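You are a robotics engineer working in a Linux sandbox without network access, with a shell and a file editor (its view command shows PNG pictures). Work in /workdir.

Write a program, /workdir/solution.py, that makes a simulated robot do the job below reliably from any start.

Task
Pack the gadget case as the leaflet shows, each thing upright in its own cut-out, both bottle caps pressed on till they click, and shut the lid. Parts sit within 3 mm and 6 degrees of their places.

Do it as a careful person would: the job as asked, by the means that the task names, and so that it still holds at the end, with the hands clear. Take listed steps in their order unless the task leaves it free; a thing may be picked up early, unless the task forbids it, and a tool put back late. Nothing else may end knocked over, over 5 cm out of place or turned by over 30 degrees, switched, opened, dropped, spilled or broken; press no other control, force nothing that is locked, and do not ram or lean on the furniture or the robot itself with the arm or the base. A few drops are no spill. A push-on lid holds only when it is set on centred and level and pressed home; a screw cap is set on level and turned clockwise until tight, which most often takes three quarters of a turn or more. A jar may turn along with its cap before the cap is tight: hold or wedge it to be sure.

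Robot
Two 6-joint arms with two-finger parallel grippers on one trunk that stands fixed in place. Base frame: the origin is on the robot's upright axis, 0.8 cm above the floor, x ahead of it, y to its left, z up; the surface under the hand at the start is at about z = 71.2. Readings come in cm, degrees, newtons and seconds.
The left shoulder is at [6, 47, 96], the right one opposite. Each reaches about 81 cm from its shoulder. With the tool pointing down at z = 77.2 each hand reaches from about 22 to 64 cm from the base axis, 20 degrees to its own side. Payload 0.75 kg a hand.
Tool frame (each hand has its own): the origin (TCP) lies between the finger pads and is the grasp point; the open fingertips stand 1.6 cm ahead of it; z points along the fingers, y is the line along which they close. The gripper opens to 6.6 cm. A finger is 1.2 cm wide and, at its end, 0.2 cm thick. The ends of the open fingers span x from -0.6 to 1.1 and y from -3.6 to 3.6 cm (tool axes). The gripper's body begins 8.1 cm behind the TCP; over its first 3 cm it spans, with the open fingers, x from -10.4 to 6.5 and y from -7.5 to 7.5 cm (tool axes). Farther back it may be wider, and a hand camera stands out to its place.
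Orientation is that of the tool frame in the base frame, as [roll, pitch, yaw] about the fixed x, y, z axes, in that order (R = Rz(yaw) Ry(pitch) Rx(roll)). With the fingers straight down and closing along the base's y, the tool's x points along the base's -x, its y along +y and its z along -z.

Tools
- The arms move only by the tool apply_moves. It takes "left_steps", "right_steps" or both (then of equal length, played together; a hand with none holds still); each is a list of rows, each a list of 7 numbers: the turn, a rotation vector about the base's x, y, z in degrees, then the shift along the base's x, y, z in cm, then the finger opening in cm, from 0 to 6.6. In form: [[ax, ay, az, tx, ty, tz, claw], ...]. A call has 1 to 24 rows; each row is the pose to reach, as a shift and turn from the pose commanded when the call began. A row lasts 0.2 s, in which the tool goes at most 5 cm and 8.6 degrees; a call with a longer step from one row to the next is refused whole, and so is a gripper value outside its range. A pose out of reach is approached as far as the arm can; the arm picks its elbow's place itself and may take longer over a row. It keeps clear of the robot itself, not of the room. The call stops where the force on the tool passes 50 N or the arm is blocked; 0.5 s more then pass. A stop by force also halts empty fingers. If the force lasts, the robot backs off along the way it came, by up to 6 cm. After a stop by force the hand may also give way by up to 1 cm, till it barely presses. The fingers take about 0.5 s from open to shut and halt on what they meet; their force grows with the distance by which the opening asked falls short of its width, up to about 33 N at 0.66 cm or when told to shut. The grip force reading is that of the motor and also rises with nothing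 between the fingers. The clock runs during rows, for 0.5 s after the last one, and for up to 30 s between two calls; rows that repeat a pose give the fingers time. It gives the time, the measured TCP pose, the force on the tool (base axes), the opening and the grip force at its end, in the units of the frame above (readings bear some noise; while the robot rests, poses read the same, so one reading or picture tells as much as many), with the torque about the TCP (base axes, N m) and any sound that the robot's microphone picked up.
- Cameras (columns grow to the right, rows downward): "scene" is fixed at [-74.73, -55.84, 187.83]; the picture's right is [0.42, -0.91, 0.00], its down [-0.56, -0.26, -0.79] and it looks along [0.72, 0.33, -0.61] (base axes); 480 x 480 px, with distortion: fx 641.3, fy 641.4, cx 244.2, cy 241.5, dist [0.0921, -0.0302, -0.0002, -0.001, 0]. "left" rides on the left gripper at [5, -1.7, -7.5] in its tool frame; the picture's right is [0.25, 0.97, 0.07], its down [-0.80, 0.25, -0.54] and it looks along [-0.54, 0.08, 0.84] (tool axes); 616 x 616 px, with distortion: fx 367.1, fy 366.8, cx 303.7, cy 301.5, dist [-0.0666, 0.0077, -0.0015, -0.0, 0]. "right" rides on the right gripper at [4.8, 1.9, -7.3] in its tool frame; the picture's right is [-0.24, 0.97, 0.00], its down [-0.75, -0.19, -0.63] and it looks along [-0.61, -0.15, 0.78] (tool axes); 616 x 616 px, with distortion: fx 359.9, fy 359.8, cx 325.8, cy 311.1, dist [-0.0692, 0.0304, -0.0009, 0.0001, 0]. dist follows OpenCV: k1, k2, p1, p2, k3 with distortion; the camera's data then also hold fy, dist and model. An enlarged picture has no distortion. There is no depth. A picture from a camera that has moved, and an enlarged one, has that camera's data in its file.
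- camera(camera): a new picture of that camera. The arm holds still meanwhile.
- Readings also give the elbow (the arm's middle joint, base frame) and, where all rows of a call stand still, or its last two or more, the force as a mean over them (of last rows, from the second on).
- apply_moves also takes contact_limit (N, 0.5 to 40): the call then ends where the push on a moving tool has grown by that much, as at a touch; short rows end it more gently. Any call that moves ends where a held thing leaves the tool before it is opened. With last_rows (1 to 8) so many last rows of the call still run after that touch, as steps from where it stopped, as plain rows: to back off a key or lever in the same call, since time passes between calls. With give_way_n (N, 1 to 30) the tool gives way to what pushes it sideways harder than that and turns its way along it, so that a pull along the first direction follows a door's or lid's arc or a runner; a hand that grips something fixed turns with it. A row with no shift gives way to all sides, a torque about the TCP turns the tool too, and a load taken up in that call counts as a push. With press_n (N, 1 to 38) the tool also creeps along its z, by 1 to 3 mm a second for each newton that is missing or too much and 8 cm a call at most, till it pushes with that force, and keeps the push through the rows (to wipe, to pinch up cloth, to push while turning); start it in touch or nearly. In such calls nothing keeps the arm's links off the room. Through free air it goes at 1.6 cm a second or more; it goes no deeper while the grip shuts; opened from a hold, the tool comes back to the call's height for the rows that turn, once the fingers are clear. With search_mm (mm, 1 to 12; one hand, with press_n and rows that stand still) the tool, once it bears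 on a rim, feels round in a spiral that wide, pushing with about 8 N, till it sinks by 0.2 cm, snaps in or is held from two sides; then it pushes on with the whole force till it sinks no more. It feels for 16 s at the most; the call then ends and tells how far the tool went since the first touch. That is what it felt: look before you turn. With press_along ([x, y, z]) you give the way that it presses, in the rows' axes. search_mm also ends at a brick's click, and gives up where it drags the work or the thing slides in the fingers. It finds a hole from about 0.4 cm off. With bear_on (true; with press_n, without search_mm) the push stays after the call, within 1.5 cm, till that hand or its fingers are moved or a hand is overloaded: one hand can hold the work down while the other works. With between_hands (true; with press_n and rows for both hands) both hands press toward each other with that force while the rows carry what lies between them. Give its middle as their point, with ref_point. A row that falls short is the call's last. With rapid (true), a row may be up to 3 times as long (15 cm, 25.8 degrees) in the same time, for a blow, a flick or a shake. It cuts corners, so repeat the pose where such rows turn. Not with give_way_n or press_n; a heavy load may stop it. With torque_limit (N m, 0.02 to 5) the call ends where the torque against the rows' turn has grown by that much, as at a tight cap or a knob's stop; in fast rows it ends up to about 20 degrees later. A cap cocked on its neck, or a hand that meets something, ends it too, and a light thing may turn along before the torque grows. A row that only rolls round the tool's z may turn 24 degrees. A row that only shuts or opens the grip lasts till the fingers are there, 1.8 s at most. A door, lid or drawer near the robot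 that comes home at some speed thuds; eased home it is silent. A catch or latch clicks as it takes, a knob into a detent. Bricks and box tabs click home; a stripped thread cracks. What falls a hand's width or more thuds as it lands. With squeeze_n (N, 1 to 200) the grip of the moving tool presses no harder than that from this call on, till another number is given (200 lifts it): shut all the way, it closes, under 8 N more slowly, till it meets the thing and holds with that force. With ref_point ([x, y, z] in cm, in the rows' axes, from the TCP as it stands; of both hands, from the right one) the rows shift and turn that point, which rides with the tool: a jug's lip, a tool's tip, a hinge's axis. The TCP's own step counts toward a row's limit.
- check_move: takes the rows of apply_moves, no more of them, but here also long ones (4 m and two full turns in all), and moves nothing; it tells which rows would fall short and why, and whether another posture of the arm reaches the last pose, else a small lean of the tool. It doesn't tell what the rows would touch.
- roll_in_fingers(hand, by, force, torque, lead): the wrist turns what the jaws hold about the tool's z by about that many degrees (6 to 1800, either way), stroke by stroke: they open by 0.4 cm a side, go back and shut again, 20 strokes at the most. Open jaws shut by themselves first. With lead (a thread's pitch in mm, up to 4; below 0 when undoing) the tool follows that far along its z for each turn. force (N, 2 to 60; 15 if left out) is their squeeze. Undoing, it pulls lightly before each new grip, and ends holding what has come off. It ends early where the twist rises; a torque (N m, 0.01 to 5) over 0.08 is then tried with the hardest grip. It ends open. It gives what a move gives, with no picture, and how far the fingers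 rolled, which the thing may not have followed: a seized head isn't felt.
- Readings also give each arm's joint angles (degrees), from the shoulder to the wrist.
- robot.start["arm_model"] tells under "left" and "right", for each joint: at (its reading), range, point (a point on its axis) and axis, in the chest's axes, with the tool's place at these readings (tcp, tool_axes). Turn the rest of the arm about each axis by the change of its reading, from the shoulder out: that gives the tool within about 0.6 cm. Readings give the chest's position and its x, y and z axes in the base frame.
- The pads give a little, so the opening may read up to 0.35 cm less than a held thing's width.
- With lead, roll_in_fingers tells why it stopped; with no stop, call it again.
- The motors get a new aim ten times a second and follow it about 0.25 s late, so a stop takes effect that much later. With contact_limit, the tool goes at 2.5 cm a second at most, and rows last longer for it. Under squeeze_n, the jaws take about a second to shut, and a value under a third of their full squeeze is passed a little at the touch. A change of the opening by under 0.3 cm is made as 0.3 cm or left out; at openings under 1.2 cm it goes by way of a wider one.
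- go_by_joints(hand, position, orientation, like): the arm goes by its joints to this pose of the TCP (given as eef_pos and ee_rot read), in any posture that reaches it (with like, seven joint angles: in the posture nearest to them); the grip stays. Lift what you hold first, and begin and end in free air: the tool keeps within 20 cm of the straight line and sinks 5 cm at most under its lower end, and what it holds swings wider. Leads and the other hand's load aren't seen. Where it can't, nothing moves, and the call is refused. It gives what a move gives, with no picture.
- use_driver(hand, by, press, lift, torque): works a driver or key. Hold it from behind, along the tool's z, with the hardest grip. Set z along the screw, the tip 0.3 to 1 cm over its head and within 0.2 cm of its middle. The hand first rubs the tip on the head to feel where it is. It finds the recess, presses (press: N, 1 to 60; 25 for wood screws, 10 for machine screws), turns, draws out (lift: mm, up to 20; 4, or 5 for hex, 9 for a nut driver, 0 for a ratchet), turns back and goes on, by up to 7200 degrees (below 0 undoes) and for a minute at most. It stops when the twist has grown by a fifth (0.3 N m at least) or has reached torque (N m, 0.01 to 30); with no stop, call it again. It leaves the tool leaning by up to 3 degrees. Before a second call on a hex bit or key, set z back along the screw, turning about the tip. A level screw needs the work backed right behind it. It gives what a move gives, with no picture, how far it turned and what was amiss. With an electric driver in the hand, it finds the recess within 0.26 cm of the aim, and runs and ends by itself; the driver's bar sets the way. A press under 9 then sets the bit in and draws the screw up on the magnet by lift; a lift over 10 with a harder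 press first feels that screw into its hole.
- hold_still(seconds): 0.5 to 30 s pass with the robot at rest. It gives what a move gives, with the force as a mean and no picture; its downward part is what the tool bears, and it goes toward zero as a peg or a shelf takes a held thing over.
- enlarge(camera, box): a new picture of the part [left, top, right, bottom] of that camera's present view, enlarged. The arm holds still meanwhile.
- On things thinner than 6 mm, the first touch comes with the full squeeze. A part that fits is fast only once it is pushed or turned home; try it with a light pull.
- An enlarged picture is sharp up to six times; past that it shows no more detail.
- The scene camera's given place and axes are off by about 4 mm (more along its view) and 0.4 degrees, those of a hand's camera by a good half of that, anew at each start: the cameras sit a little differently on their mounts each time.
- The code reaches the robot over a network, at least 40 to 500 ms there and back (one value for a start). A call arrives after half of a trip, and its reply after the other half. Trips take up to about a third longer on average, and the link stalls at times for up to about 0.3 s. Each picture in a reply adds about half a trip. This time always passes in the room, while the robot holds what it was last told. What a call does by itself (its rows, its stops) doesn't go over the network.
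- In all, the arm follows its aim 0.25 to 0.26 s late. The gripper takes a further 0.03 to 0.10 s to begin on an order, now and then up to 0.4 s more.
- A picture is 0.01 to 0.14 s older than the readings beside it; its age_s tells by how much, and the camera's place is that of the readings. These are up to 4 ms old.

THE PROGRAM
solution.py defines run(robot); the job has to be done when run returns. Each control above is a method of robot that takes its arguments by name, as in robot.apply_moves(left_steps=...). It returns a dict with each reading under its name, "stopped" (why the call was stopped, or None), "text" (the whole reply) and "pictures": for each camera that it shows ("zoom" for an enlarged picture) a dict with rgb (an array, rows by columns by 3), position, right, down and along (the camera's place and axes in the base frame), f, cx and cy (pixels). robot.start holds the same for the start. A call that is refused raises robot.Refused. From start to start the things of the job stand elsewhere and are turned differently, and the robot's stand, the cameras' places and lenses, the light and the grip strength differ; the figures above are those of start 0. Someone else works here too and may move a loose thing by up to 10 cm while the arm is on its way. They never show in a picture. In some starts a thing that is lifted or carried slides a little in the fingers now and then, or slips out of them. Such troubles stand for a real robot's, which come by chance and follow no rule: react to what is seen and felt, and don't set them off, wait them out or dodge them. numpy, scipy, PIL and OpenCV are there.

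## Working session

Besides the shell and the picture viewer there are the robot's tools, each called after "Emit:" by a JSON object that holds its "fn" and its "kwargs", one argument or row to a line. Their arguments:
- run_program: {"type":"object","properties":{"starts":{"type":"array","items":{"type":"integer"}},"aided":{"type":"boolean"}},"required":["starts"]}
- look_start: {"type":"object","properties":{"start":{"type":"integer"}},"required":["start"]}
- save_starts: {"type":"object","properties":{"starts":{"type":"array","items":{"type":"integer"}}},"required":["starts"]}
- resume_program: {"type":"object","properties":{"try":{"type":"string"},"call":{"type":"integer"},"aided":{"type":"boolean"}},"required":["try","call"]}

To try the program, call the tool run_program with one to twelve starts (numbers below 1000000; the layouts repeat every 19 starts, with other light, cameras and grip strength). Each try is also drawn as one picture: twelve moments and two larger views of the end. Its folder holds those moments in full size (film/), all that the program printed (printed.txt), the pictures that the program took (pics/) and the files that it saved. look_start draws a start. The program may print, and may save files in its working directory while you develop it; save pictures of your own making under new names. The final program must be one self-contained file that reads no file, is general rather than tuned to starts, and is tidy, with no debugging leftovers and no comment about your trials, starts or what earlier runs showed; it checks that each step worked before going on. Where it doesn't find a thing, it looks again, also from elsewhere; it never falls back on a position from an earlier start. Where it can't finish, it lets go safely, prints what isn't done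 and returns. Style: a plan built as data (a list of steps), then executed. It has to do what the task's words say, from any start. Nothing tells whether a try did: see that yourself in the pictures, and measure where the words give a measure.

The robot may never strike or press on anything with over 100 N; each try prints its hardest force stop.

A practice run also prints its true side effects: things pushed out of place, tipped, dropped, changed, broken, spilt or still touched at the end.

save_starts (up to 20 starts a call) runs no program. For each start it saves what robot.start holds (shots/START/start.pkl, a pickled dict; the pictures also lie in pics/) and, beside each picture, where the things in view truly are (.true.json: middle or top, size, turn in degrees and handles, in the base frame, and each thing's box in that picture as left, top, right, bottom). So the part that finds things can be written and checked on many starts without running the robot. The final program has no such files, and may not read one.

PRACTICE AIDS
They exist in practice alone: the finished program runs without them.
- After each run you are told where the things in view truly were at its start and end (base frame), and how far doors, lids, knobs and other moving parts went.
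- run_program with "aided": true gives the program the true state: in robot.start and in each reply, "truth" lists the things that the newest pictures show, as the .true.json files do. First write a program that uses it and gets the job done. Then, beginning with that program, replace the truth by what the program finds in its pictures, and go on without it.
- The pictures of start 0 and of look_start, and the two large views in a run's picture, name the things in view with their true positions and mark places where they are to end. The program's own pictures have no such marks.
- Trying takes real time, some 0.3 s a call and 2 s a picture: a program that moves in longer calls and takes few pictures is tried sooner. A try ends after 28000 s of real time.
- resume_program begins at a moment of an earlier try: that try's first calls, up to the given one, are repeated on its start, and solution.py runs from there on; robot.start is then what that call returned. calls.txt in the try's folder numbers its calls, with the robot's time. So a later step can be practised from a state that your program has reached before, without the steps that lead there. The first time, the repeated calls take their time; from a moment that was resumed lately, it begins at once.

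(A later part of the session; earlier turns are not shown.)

```bash
cd /workdir && ls && ls runs | tail -30 && wc -l src/*.py && cat runs/010_start2/printed.txt | tail -5; ls runs/010_start2
```

```text
an1.py
an2.py
an3.py
build.sh
cal_case.py
dev.py
geo.py
kin_fit.py
lib0.py
pics
rec.py
runs
shapefit.py
shots
show.py
solution.py
src
start0
t1.py
t2.py
t3.py
t4.py
tmp
util.py
004_start1
004_start10
004_start11
004_start2
004_start3
004_start4
004_start5
004_start6
004_start7
004_start8
004_start9
005_start0
006_start1
007_start9
008_start0
008_start4
009_start0
009_start3
010_start1
010_start10
010_start11
010_start13
010_start16
010_start18
010_start2
010_start4
010_start5
010_start6
010_start7
010_start8
  141 src/a_geometry.py
  211 src/b_bodies.py
  188 src/c_vision.py
  292 src/d_arm.py
   65 src/e_space.py
  133 src/f_scene.py
   10 src/z_run.py
 1040 total
calls.txt
film
film.png
pics
printed.txt
solution.py
```

```bash
cd /workdir && cat src/a_geometry.py src/b_bodies.py
```

```text
"""Packs the gadget case as its leaflet shows and shuts the lid.

Things are found by fitting the outlines of their shapes to the hand cameras' pictures.
Sightings of the case also calibrate the arms. Units are cm, degrees and newtons; a twist
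is a small motion (shift, rotation vector in radians).
"""
import math
from collections import namedtuple
from itertools import product

import cv2
import numpy as np
from numpy.linalg import inv, norm
from scipy.spatial.transform import Rotation


class Trouble(Exception):
    """A step has not worked."""


# ---------------------------------------------------------------- geometry

def pose(x=0., y=0., z=0., yaw=0., pitch=0., roll=0.):
    """The rigid transform with this shift and the turn Rz(yaw) Ry(pitch) Rx(roll)."""
    (ca, sa), (cb, sb), (cc, sc) = ((math.cos(a), math.sin(a))
                                    for a in map(math.radians, (yaw, pitch, roll)))
    return np.array([[ca * cb, ca * sb * sc - sa * cc, ca * sb * cc + sa * sc, x],
                     [sa * cb, sa * sb * sc + ca * cc, sa * sb * cc - ca * sc, y],
                     [-sb, cb * sc, cb * cc, z],
                     [0, 0, 0, 1]])


def moved(frame, points):
    return points @ frame[:3, :3].T + frame[:3, 3]


def raised(frame, height):
    return pose(z=height) @ frame


def twist(motion):
    """The transform of a twist, or the transforms of a stack of them."""
    motion = np.array(motion, float)
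    frame = np.tile(np.eye(4), motion.shape[:-1] + (1, 1))
    frame[..., :3, :3] = Rotation.from_rotvec(motion[..., 3:]).as_matrix()
    frame[..., :3, 3] = motion[..., :3]
    return frame


def untwist(frame):
    return np.r_[frame[:3, 3], Rotation.from_matrix(frame[:3, :3]).as_rotvec()]


def adjoint(frame):
    """Takes twists that are given in a frame to that frame's parent."""
    turn, shift = frame[:3, :3], frame[:3, 3]
    return np.block([[turn, np.cross(shift, turn.T).T], [np.zeros((3, 3)), turn]])


def spread(frame, shift, turn, axes=None):
    """Covariance of a pose that is off by so many cm and degrees (by default in room axes)."""
    axes = pose(*frame[:3, 3]) if axes is None else axes
    sigma = np.r_[np.ones(3) * shift, np.radians(np.ones(3) * turn)]
    root = adjoint(inv(frame) @ axes) * sigma
    return root @ root.T


def heading(frame):
    return math.degrees(math.atan2(-frame[0, 1], frame[1, 1]))


def lean(frame):
    return math.degrees(math.acos(np.clip(frame[2, 2], -1, 1)))


def ring(size, radius, z, at=(0, 0), inset=0.):
    """A level rectangle with round corners, counter-clockwise."""
    half = np.maximum(np.array(size[:2]) / 2 - inset, 0.01)
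    radius = np.clip(radius - inset, 0.01, half.min())
    arc = np.linspace(0, math.pi / 2, 7 if radius > 0.45 else 3)
    angle = np.concatenate([arc + k * math.pi / 2 for k in range(4)])
    corner = np.repeat([(1, 1), (-1, 1), (-1, -1), (1, -1)], len(arc), 0) * (half - radius)
    flat = corner + radius * np.c_[np.cos(angle), np.sin(angle)] + at
    return np.c_[flat, np.full(len(flat), z)]


def along(loop, spacing):
    """Evenly spaced points on a closed line, and the line's direction at each."""
    step = np.roll(loop, -1, 0) - loop
    length = norm(step, axis=1) + 1e-9
    end = np.cumsum(length)
    count = max(8, int(end[-1] / spacing))
    way = (np.arange(count) + 0.5) * end[-1] / count
    k = np.searchsorted(end, way)
    direction = step[k] / length[k, None]
    return loop[k] + direction * (way - end[k] + length[k])[:, None], direction


FACET_AXES = np.array([pose(yaw=yaw, pitch=pitch)[:3, :3] for yaw, pitch in
                       [(0, 0), (0, 180), *product(np.arange(0, 360, 22.5), (45, 90, 135))]])
FACETS = FACET_AXES[:, :, 2].T.copy()


class Solid:
    """A convex piece of a body."""

    def __init__(self, points):
        self.points = np.array(points, float)
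        self.support = (self.points @ FACETS).max(0)

    def silhouette(self, eye):
        rays = (self.points - eye) @ FACET_AXES[np.argmax(eye @ FACETS - self.support)]
        flat = rays[:, :2] / np.maximum(-rays[:, 2:], 1e-3)
        return self.points[cv2.convexHull(flat.astype(np.float32), returnPoints=False)[:, 0]]

    def hides(self, eye, points, margin):
        """Which of the points are behind or inside the solid, grown by the margin."""
        rate = (eye - points) @ FACETS + 1e-9
        cut = (self.support + margin - points @ FACETS) / rate
        return np.where(rate < 0, cut, 0).max(1) < np.where(rate > 0, cut, 1).min(1)


def prism(size, radius, profile, at=(0, 0)):
    """A solid made of rings; the profile lists each ring's (inset, height)."""
    return Solid(np.concatenate([ring(size, radius, z, at, inset) for inset, z in profile]))


def block(size, low, high, at=(0, 0), radius=0.):
    return prism(size, radius, [(0, low), (0, high)], at)


def pebble(size, low, high, radius, at=(0, 0)):
    """A box with all its edges rounded."""
    arc = [(radius * (1 - math.cos(a)), radius * (1 - math.sin(a)))
           for a in np.linspace(0, math.pi / 2, 5)]
    return prism(size, radius, [(i, z) for i, d in arc for z in (low + d, high - d)], at)


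def drum(width, low, high, bevel=(0, 0)):
    """A cylinder whose top edge is bevelled by (inset, height)."""
    return prism((width, width), width / 2, [(0, low), (0, high - bevel[1]), (bevel[0], high)])
# ---------------------------------------------------------------- the things' shapes

# side: +1 where the outside of the line is the lighter, -1 where it is the darker, else 0.
# owners: solids that cannot hide the line. through: openings that the sight must pass.
Line = namedtuple("Line", "loop side weight owners through", defaults=(0, 1., (), ()))
Edges = namedtuple("Edges", "points directions side weight")


class Body:
    """A rigid shape with its origin in the middle of its foot. All share one scale."""

    scale = 0.96
    spacing = 0.35

    def __init__(self, name, solids, creases=()):
        self.name, self.solids, self.creases = name, solids, creases
        self.parent = self.local = None

    @property
    def pose(self):
        return self.local if self.parent is None else self.parent.pose @ self.local

    def put(self, frame, parent=None):
        """Notes where the body is (None: unknown) and what it rides on."""
        self.parent = parent
        self.local = frame if parent is None else inv(parent.pose) @ frame

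    def sized(self, frame):
        return frame * (self.scale, self.scale, self.scale, 1)

    def lines(self, eye):
        return ([Line(solid.silhouette(eye), owners=[solid]) for solid in self.solids]
                + [Line(loop, weight=0.3) for loop in self.creases])

    def edges(self, frame, eye, others=()):
        """Points on the lines that show from the eye when the body stands at the frame."""
        own_eye = moved(inv(self.sized(frame)), eye)
        lines = self.lines(own_eye)
        samples = [along(line.loop, self.spacing) for line in lines]
        points, directions = (np.concatenate(column) for column in zip(*samples))
        source = np.repeat(range(len(lines)), [len(p) for p, _ in samples])
        shown = np.ones(len(points), bool)
        for k, line in enumerate(lines):
            for opening in line.through:
                shown[source == k] &= opening.hides(own_eye, 2 * samples[k][0] - own_eye, 0.005)
        for solid in self.solids:
            owned = np.array([solid in line.owners for line in lines])[source]
            shown &= owned | ~solid.hides(own_eye, points, -0.04)
        for other in others:
            back = inv(other.sized(other.pose))
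            for solid in other.solids:
                there = moved(back @ self.sized(frame), points[shown])
                shown[shown] = ~solid.hides(moved(back, eye), there, 0.03)
        side, weight = np.array([(line.side, line.weight) for line in lines])[source[shown]].T
        return Edges(points[shown] * self.scale, directions[shown], side, weight)


class Thing(Body):
    """Something to pack. Its axes are those of the case when it is packed."""

    def __init__(self, name, colour, solids, crease=None, is_round=False):
        points = np.concatenate([solid.points for solid in solids])
        super().__init__(name, solids, [] if crease is None else [crease])
        self.colour, self.is_round = colour, is_round
        self.size = np.ptp(points, axis=0)


def box_thing(name, colour, size, radius, *more):
    crease = ring(size, radius, size[2] - 0.22 * radius, inset=0.22 * radius)
    return Thing(name, colour, [pebble(size, 0, size[2], radius), *more], crease)


def round_thing(name, colour, top, *solids):
    crease = ring((top[0], top[0]), top[0], top[1])
    return Thing(name, colour, list(solids), crease, is_round=True)


class CutOut:
    """A light-floored hole with a bevelled mouth in a slab of dark foam."""

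    def __init__(self, thing, foam, x, y, floor):
        self.thing, self.foam, self.place = thing, foam, np.array([x, y, floor])
        self.top = foam.points[:, 2].max()
        radius, play = (thing.size[0] / 2, 0.055) if thing.is_round else (-1, 0.07)
        self.rings = [ring(thing.size, radius, z, (x, y), -wider) for z, wider in
                      ((floor, play), (self.top - 0.2, play), (self.top, play + 0.2))]
        self.openings = [Solid(loop) for loop in self.rings]

    def lines(self):
        light = [Line(loop, -1, 1., [self.foam], self.openings[:k] + self.openings[k + 1:])
                 for k, loop in enumerate(self.rings)]
        return light + [Line(self.rings[1], 0, 0.15, [self.foam], self.openings[2:]),
                        Line(self.rings[2], 0, 0.15, [self.foam])]


class Holder(Body):
    """A dark body with cut-outs: the case or its insert."""

    spacing = 0.45
    colour, is_round = None, False

    def __init__(self, name, hull, solids, creases, cut_outs, handle=None):
        super().__init__(name, solids, creases)
        self.hull, self.cut_outs, self.handle = hull, cut_outs, handle
        self.size = np.ptp(np.concatenate([solid.points for solid in solids]), axis=0)

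    def lines(self, eye):
        lines = [Line(self.hull.silhouette(eye), 1, 0.6, self.solids)]
        lines += [Line(loop, weight=0.2) for loop in self.creases]
        if self.handle:
            lines.append(Line(self.handle.silhouette(eye), owners=[self.handle]))
        for cut_out in self.cut_outs:
            if cut_out.thing.parent is not self:
                lines += cut_out.lines()
        return lines


class Lid(Body):
    """The case's lid, its origin on the hinge. It has a light lining and a pull tab."""

    spacing = 0.6
    HINGE = np.array([9.76, 0, 5.03])

    def __init__(self):
        size, at = (19.2, 26.8), (-9.6, 0)
        shell = prism(size, 0.82, [(0.3, 0), (0, 0.3), (0, 3.55), (0.25, 3.8)], at)
        super().__init__("lid", [shell, block((1.3, 4.9), 0.3, 0.9, (-19.8, 0))])
        self.lining, self.mouth = ring((16.87, 24.49), 0, 3.46, at), ring(size, 0.82, 0, at, 0.25)
        self.angle = None

    def lines(self, eye):
        return [Line(self.solids[0].silhouette(eye), 1, 0.5, self.solids[:1]),
                Line(self.solids[1].silhouette(eye), 0, 1., self.solids[1:]),
                Line(self.lining[::-1], -1, 1., self.solids if eye[2] < 0 else (), [Solid(self.mouth)])]

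    def opened(self, case, angle):
        return case.pose @ pose(*self.HINGE * self.scale, pitch=angle)


def make_things():
    mouse = prism((8.4, 5.2), 2.03, [(0, 0), (0, 1.88), (0.3, 2.3), (1.2, 2.67), (2.2, 2.8)])
    things = [
        box_thing("battery bank", (40, 175, 190), (8.4, 4.2, 2.4), 0.5),
        box_thing("folding charger", (235, 235, 230), (5.8, 3.6, 2.6), 0.4),
        box_thing("fast charger", (240, 205, 30), (4.2, 2.8, 2.6), 0.43),
        Thing("mouse", (150, 150, 155), [mouse]),
        round_thing("cologne", (215, 115, 40), (3, 4.97),
                    drum(3, 0, 5.28, (0.27, 0.3)), drum(1.2, 5.28, 6.5, (0.17, 0.35))),
        round_thing("lip balm", (235, 155, 175), (1.9, 6.5), drum(1.9, 0, 6.6, (0.05, 0.05))),
        box_thing("adaptor", (50, 165, 75), (3.2, 3.2, 5.2), 0.31),
        round_thing("flashlight", (195, 35, 35), (2.23, 6.8),
                    drum(2.4, 0, 5.28), drum(2.7, 5.28, 6.8)),
        box_thing("mist bottle", (55, 85, 165), (2.2, 3.6, 4.97), 0.3,
                  drum(1.2, 4.97, 6.2, (0.17, 0.35))),
        box_thing("earbud case", (140, 90, 180), (5.8, 4.4, 2.4), 0.93),
        box_thing("card reader", (220, 220, 220), (5.6, 2.2, 2), 0.2),
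        round_thing("cable reel", (225, 215, 180), (4.4, 1.97),
                    drum(4.4, 0, 2.1, (0.13, 0.13)), drum(1.77, 2.1, 2.25)),
        box_thing("mint tin", (130, 70, 30), (5, 3, 2), 0.42),
        round_thing("gold cap", (215, 170, 70), (1.92, 1.7), drum(2.2, 0, 1.7, (0.14, 0.14))),
        round_thing("blue cap", (50, 75, 160), (1.62, 1.7), drum(1.9, 0, 1.7, (0.14, 0.14)))]
    return {thing.name: thing for thing in things}


def make_case(things):
    size = (19.2, 26.8)
    front, back = block((10.1, 26.1), 0, 1.5, (-4.2, 0)), block((8.1, 26.1), 0, 2.7, (5.2, 0))
    divider = block((0.36, 26), 0, 4.45, (1, 0))
    walls = [block((0.34, 25.6), 0, 4.85, (x, 0)) for x in (-9.39, 9.39)]
    walls += [block((18, 0.34), 0, 4.85, (0, y)) for y in (-13.19, 13.19)]
    posts = [block((1, 1), 0, 3.5, at) for at in product((-8.7, 0.3), (-12.5, 12.5))]
    rows = [(front, -4.19, {"battery bank": 8.85, "folding charger": 2.91,
                            "fast charger": -2.33, "mouse": -8.37}),
            (back, 5.2, {"cologne": 9.99, "lip balm": 5.085, "adaptor": 0.285,
                         "flashlight": -4.89, "mist bottle": -9.81})]
    cut_outs = [CutOut(things[name], foam, x, y, 0.4)
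                for foam, x, row in rows for name, y in row.items()]
    creases = [ring((0.36, 26), 0, 4.45, (1, 0)), ring(size, 0.82, 4.95, inset=0.38)]
    hull = prism(size, 0.82, [(0, 0), (0, 4.55), (0.3, 4.9)])
    return Holder("case", hull, [front, back, divider] + walls + posts, creases, cut_outs)


def make_insert(things):
    foam = block((9.82, 25.83), 0.3, 1.1)
    tab = pebble((5, 1), 1, 4, 0.35, (0, 0.08))
    row = {"earbud case": 9.23, "card reader": 3.96, "cable reel": -4.6, "mint tin": -10.18}
    cut_outs = [CutOut(things[name], foam, 0, y, 0.3) for name, y in row.items()]
    return Holder("insert", foam, [foam, tab], [], cut_outs, tab)


class Fingers(Body):
    """The two fingers in the tool's frame: their tips, then their roots."""

    scale, spacing = 1., 0.15
    TIP = np.array([0.36, 0, 1.55])
    # Cross-sections: z, the span in x, the span outward from the opening.
    TIPS = [(1.55, (-0.12, 0.84), (0, 0.16)), (-3, (-1.72, 1.78), (0.43, 2.09))]
    ROOTS = [(-2.2, (-1.6, 1.9), (0.25, 1.85)), (-4, (-2.2, 3.3), (0.4, 2.5)),
             (-5.8, (-2.6, 3.1), (0.55, 2.7)), (-8, (-1.8, 2), (0.7, 2.6))]

    def __init__(self, opening):
        super().__init__("fingers", [
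            Solid([(x, side * (opening / 2 + y), z) for z, xs, ys in part for x in xs for y in ys])
            for part in (self.TIPS, self.ROOTS) for side in (1, -1)])

    def lines(self, eye):
        return [Line(tip.silhouette(eye), 1, 1., self.solids) for tip in self.solids[:2]]

    def edges(self, frame, eye, others=()):
        edges = super().edges(frame, eye, others)
        return Edges(*(column[edges.points[:, 2] > -0.9] for column in edges))
```

```bash
cd /workdir && cat src/c_vision.py src/e_space.py
```

```text
# ---------------------------------------------------------------- seeing

# pose: the fit. information, pull: the picture's own cost round that pose, d'Id - 2 pull'd.
# match: how much of the outline in view lies on edges. seen: how much outline is in view.
Fit = namedtuple("Fit", "pose covariance information pull match seen")
OPPONENT = np.float32([[1 / 3, 1 / 3, 1 / 3], [0.6, -0.6, 0], [0.35, 0.35, -0.7]])


def lookup(image, pixels):
    grid = pixels.astype(np.float32).reshape(len(pixels), -1, 2)
    values = cv2.remap(image, grid, None, cv2.INTER_LINEAR, borderMode=cv2.BORDER_REPLICATE)
    return values.reshape(pixels.shape[:-1] + image.shape[2:])


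class View:
    """A picture, freed of its distortion, with the camera's pose."""

    def __init__(self, picture, camera):
        self.camera = camera
        self.lens = np.array([[picture["f"], 0, picture["cx"]],
                              [0, picture.get("fy", picture["f"]), picture["cy"]], [0, 0, 1.]])
        height, width = picture["rgb"].shape[:2]
        grid = cv2.initUndistortRectifyMap(self.lens, np.array(picture.get("dist", [0.] * 5)),
                                           None, self.lens, (width, height), cv2.CV_32FC1)
        self.rgb = cv2.remap(np.float32(picture["rgb"]), *grid, cv2.INTER_CUBIC,
                             borderMode=cv2.BORDER_REPLICATE).clip(0, 255)
        self.tones = cv2.transform(self.rgb, OPPONENT)
        self.open = np.pad(np.ones((height - 8, width - 8), np.float32), 4)
        self.maps = {}
        self.arm = self.q = None

    @property
    def eye(self):
        return self.camera[:3, 3]

    def project(self, frame, points):
        rays = moved(inv(self.camera) @ frame, points)
        return rays[..., :2] / np.maximum(rays[..., 2:], 0.3) * np.diag(self.lens)[:2] + self.lens[:2, 2]

    def cover(self, frame, solids, margin):
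        """Leaves out the part of the picture that these solids fill."""
        for solid in solids:
            hull = cv2.convexHull(self.project(frame, solid.points).astype(np.int32))
            cv2.fillConvexPoly(self.open, hull, 0)
            cv2.polylines(self.open, [hull], True, 0, 2 * margin)

    def pixels_per_cm(self, frame, points):
        return self.lens[0, 0] / np.median(norm(moved(frame, points) - self.eye, axis=1))

    def normals(self, frame, edges):
        """Where the edges lie in the picture, and their outward normals there."""
        pixels = self.project(frame, edges.points)
        ahead = self.project(frame, edges.points + 0.01 * edges.directions) - pixels
        ahead /= norm(ahead, axis=1, keepdims=True) + 1e-9
        return pixels, np.c_[-ahead[:, 1], ahead[:, 0]]

    def evidence(self, step):
        """Shrunk maps of how likely an edge is: 16 ways of getting lighter, 8 of changing."""
        if step not in self.maps:
            tones, free = (cv2.resize(image, None, fx=1 / step, fy=1 / step,
                                      interpolation=cv2.INTER_AREA)
                           for image in (self.tones, self.open))
            gx, gy = (cv2.Scharr(tones, -1, k, 1 - k, scale=1 / 32) for k in (1, 0))
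            xx, xy, yy = ((a * b) @ np.ones(3, np.float32) for a, b in ((gx, gx), (gx, gy), (gy, gy)))
            total = np.sqrt(xx + yy)
            ridge = np.maximum(total - 0.9 * cv2.GaussianBlur(total, (0, 0), 1.2), 0) ** 2
            free = np.float32(free > 0.99)
            strength = free * ridge / (ridge + 1)
            maps = np.empty((24,) + free.shape, np.float32)
            for k in range(8):
                c, s = math.cos(k * math.pi / 8), math.sin(k * math.pi / 8)
                aligned = (c * c * xx + 2 * c * s * xy + s * s * yy) / (xx + yy + 1e-3)
                edge = strength * np.clip(4 * aligned - 2.85, 0, 1)
                lighter = c * gx[..., 0] + s * gy[..., 0] > 0
                maps[k] = cv2.GaussianBlur(edge * lighter, (0, 0), 1.1)
                maps[k + 16] = cv2.GaussianBlur(edge, (0, 0), 1.1)
                maps[k + 8] = maps[k + 16] - maps[k]
            self.maps[step] = (np.minimum(1.7 * maps, 1) - 0.2) * free
        return self.maps[step]

    def scores(self, frame, edges, poses, tolerance):
        """How well edges that were made for the frame suit each of many poses near it."""
        if len(edges.points) < 5:
            return np.zeros(len(poses))
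        wanted = tolerance * self.pixels_per_cm(frame, edges.points) / 1.4
        step = min((1, 1.5, 2, 3, 4, 6, 8, 12), key=lambda s: abs(math.log(s / wanted)))
        maps = self.evidence(step)
        normal = self.normals(frame, edges)[1]
        way = np.round(np.arctan2(normal[:, 1], normal[:, 0]) * 8 / math.pi).astype(np.int32)
        layer = np.where(edges.side == 0, 16 + way % 8, (way + 8 * (edges.side < 0)) % 16)
        shrink = np.array([[1, 0, 0.5], [0, 1, 0.5], [0, 0, step]])
        cameras = np.float32(shrink @ self.lens @ inv(self.camera)[:3] @ poses)
        points = np.float32(np.c_[edges.points, np.ones(len(layer))].T)
        u, v, w = (cameras[:, k] @ points for k in range(3))
        w = 1 / np.maximum(w, 0.1)
        height, width = maps.shape[1:]
        row, column = (np.int32(np.clip(a * w, 0, n - 1)) for a, n in ((v, height), (u, width)))
        values = maps.take((np.int32(layer) * height + row) * width + column)
        return values @ np.float32(edges.weight / edges.weight.sum())

    def sweep(self, body, turns, centre, reach, grid, count):
        """The best few poses of a body, out of these turns at every place round the centre."""
        tiles = math.ceil(reach / (16 * grid))
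        side = 2 * reach / tiles
        cells = np.array(list(product(np.arange(grid - side, side, 2 * grid) / 2, repeat=2)))
        found = []
        for corner in product((np.arange(tiles) + 0.5) * side - reach, repeat=2):
            middle = centre + np.r_[corner, 0]
            places = middle + np.pad(cells, ((0, 0), (0, 1)))
            for turn in turns:
                frame = pose(*middle) @ turn
                likely = places[self.may_show(body, places + moved(turn, body.size * (0, 0, 0.5)))]
                if len(likely):
                    poses = np.tile(turn, (len(likely), 1, 1))
                    poses[:, :3, 3] += likely
                    score = self.scores(frame, body.edges(frame, self.eye), poses, grid)
                    found.append((score.max(), poses[score.argmax()]))
        best = []
        for score, frame in sorted(found, key=lambda entry: -entry[0]):
            if score > 0.05 and all(norm((frame - other)[:3, 3]) > 4 * grid for other in best):
                best.append(frame)
        return best[:count]

    def may_show(self, body, points):
        return lookup(self.open, self.project(np.eye(4), points)) > 0.5

    def hunt(self, body, frame, covariance, others):
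        """A rough pose: the best of random ones, drawn ever closer together."""
        random = np.random.default_rng(0)
        root = np.linalg.cholesky(covariance + 1e-12 * np.eye(6))
        edges = body.edges(frame, self.eye, others)
        if len(edges.points) < 5:
            return frame
        draws = random.normal(size=(3000, 6)) * 1.2
        shifts = [moved(t, edges.points) - edges.points for t in twist(draws[:20] @ root.T)]
        tolerance = min(0.6, 0.5 * np.std(shifts) + 0.05)
        for _ in range(3 + int(tolerance / 0.09)):
            poses = frame @ twist(draws @ root.T)
            score = self.scores(frame, edges, poses, tolerance) - 0.003 * (draws ** 2).sum(1)
            best = draws[np.argsort(-score)[:40]]
            jitter = random.multivariate_normal(np.zeros(6), 0.5 * np.cov(best.T), 500)
            draws = np.r_[best, best[random.integers(0, 20, 500)] + jitter]
            tolerance = max(0.75 * tolerance, min(tolerance, 0.12))
        return frame @ twist(root @ best[0])

    def offsets(self, pixels, normal, side, grain, reach):
        """The way along each normal to the likeliest edge, and how clear that edge is."""
        steps = np.arange(-reach - 1.5, reach + 1.6, 0.5)
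        across = pixels[:, None] + grain * steps[:, None] * normal[:, None]
        lengthwise = grain * np.c_[normal[:, 1], -normal[:, 0]][:, None]
        tones = cv2.GaussianBlur(self.tones, (0, 0), 0.65 * grain)
        profile = np.mean([lookup(tones, across + k * lengthwise) for k in (-2.4, -1.2, 0, 1.2, 2.4)], 0)
        slope = 2 * np.gradient(profile, axis=1)
        change = norm(slope, axis=2)
        peak = ((change > np.roll(change, 1, 1)) & (change >= np.roll(change, -1, 1))
                & (abs(steps) <= reach) & (slope[..., 0] * side[:, None] >= 0))
        appeal = peak * change ** 0.7 * np.exp(-1.4 * (steps / reach) ** 2)
        best = appeal.argmax(1).clip(1, len(steps) - 2)
        a, b, c = (change[np.arange(len(best)), best + k] for k in (-1, 0, 1))
        between = np.clip(0.25 * (a - c) / np.minimum(a - 2 * b + c, -1e-6), -0.25, 0.25)
        return grain * (steps[best] + between), peak.any(1) * b ** 3 / (b ** 3 + 8)

    def fit(self, body, guess, covariance, others=()):
        """The pose near the guess at which the body's outline lies on the picture's edges."""
        frame = self.hunt(body, guess, covariance, others)
        prior = inv(covariance + 1e-12 * np.eye(6))
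        for reach in (4, 2.5):
            edges = body.edges(frame, self.eye, others)
            if len(edges.points):
                shown = lookup(self.open, self.project(frame, edges.points)) > 0.99
                edges = Edges(*(column[shown] for column in edges))
            seen = edges.weight.sum() * body.spacing
            if seen < 1.5:
                return Fit(guess, covariance, np.zeros((6, 6)), np.zeros(6), 0., 0.)
            grain = max(1., 0.045 * self.pixels_per_cm(frame, edges.points))
            for _ in range(3):
                pixels, normal = self.normals(frame, edges)
                offset, clear = self.offsets(pixels, normal, edges.side, grain, reach)
                rate = np.array([((self.project(frame @ nudge, edges.points) - pixels) * normal).sum(1)
                                 for nudge in twist(1e-4 * np.eye(6))]) / 1e-4
                trust = edges.weight * clear / (1 + (2 * offset / (grain * reach)) ** 2) ** 2
                trust /= (0.7 * grain) ** 2 * (1 + trust.sum() / 60)
                information, pull = rate * trust @ rate.T, rate * trust @ offset
                change = np.linalg.solve(information + prior, pull - prior @ untwist(inv(guess) @ frame))
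                frame = frame @ twist(change)
        hits = clear * np.exp(-0.5 * ((offset - change @ rate) / grain) ** 2)
        return Fit(frame, inv(information + prior), information, pull - information @ change,
                   np.average(hits, weights=edges.weight), seen)
# ---------------------------------------------------------------- keeping clear

TRAY_FLOOR = 0.42
TALLEST = 7.3
ROOM = 1.6


def skin(body, frame):
    """Balls of no size on a body's outline, for clearance tests."""
    rings = [along(ring(body.size, body.size[0] * body.is_round, z), 0.8)[0]
             for z in np.linspace(0, body.solids[0].points[:, 2].max(), 3)]
    return np.pad(moved(body.sized(frame), np.concatenate(rings)), ((0, 0), (0, 1)))


class Obstacles:
    """The bodies where they are now, over a level floor."""

    def __init__(self, bodies, floor):
        self.floor = floor
        pieces = [(body.pose, body.scale, solid) for body in bodies for solid in body.solids]
        corners = [moved(frame, scale * solid.points) for frame, scale, solid in pieces]
        self.low, self.high = (np.reshape([f(c, 0) for c in corners], (-1, 3)) for f in (np.min, np.max))
        self.facets = np.reshape([frame[:3, :3] @ FACETS for frame, _, _ in pieces], (-1,) + FACETS.shape)
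        self.support = np.reshape([(c @ f).max(0) for c, f in zip(corners, self.facets)],
                                  (-1, FACETS.shape[1]))

    def clearance(self, frames, balls):
        """The gap, up to ROOM, round a forearm and the balls that ride on its tool."""
        centres = np.r_[moved(frames[6], balls[:, :3]), np.linspace(*frames[2:4, :3, 3], 7)]
        radii = np.r_[balls[:, 3], [4.] * 7]
        reach = (radii + ROOM)[:, None, None]
        i, j = np.nonzero(((centres[:, None] + reach > self.low)
                           & (centres[:, None] - reach < self.high)).all(2))
        gaps = ((centres[i, None] @ self.facets[j])[:, 0] - self.support[j]).max(1) - radii[i]
        return min(gaps.min(initial=ROOM), (centres[:, 2] - radii).min() - self.floor)


def route(arm, goal, obstacles, balls):
    """Joint readings to pass on a clear way to the goal: the shortest of some random detours."""
    lever = np.array([1, 0.9, 0.6, 0.3, 0.3, 0.2])

    def clearance(q):
        frames = arm.true_frames(q)
        return min(obstacles.clearance(frames, balls), frames[6, 0, 3] - 17)

    ends = [(q, clearance(q)) for q in (arm.q, goal)]

    def is_clear(way):
        points = np.concatenate([np.linspace(a, b, 2 + int(norm((b - a) * lever) / 1.5))
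                                 for a, b in zip(way, way[1:])])
        return all(clearance(q) > min(ROOM, *(gap + 0.1 * norm((q - end) * lever)
                                              for end, gap in ends)) - 0.4
                   for q in random.permutation(points))

    random = np.random.default_rng(0)
    ways = [np.array([arm.q, goal])]
    for size in np.linspace(2, 22, 400):
        shares = np.sort(random.uniform(-0.15, 1.15, random.integers(1, 3))).clip(0, 1)
        detour = random.normal((0, -1, 0.5, 0, 0, 0), (0.3, 0.6, 0.7, 0.3, 0.7, 1.5), (len(shares), 6))
        stops = arm.q + np.outer(shares, goal - arm.q) + size * detour
        ways.append(np.array([arm.q, *stops.clip(JOINT_RANGE[0] + 3, JOINT_RANGE[1] - 3), goal]))
    for way in sorted(ways, key=lambda w: norm(np.diff(w, axis=0) * lever, axis=1).sum() + 4 * len(w)):
        if is_clear(way):
            return way[1:]
    raise Trouble(f"the {arm.name} arm has no clear way")
```

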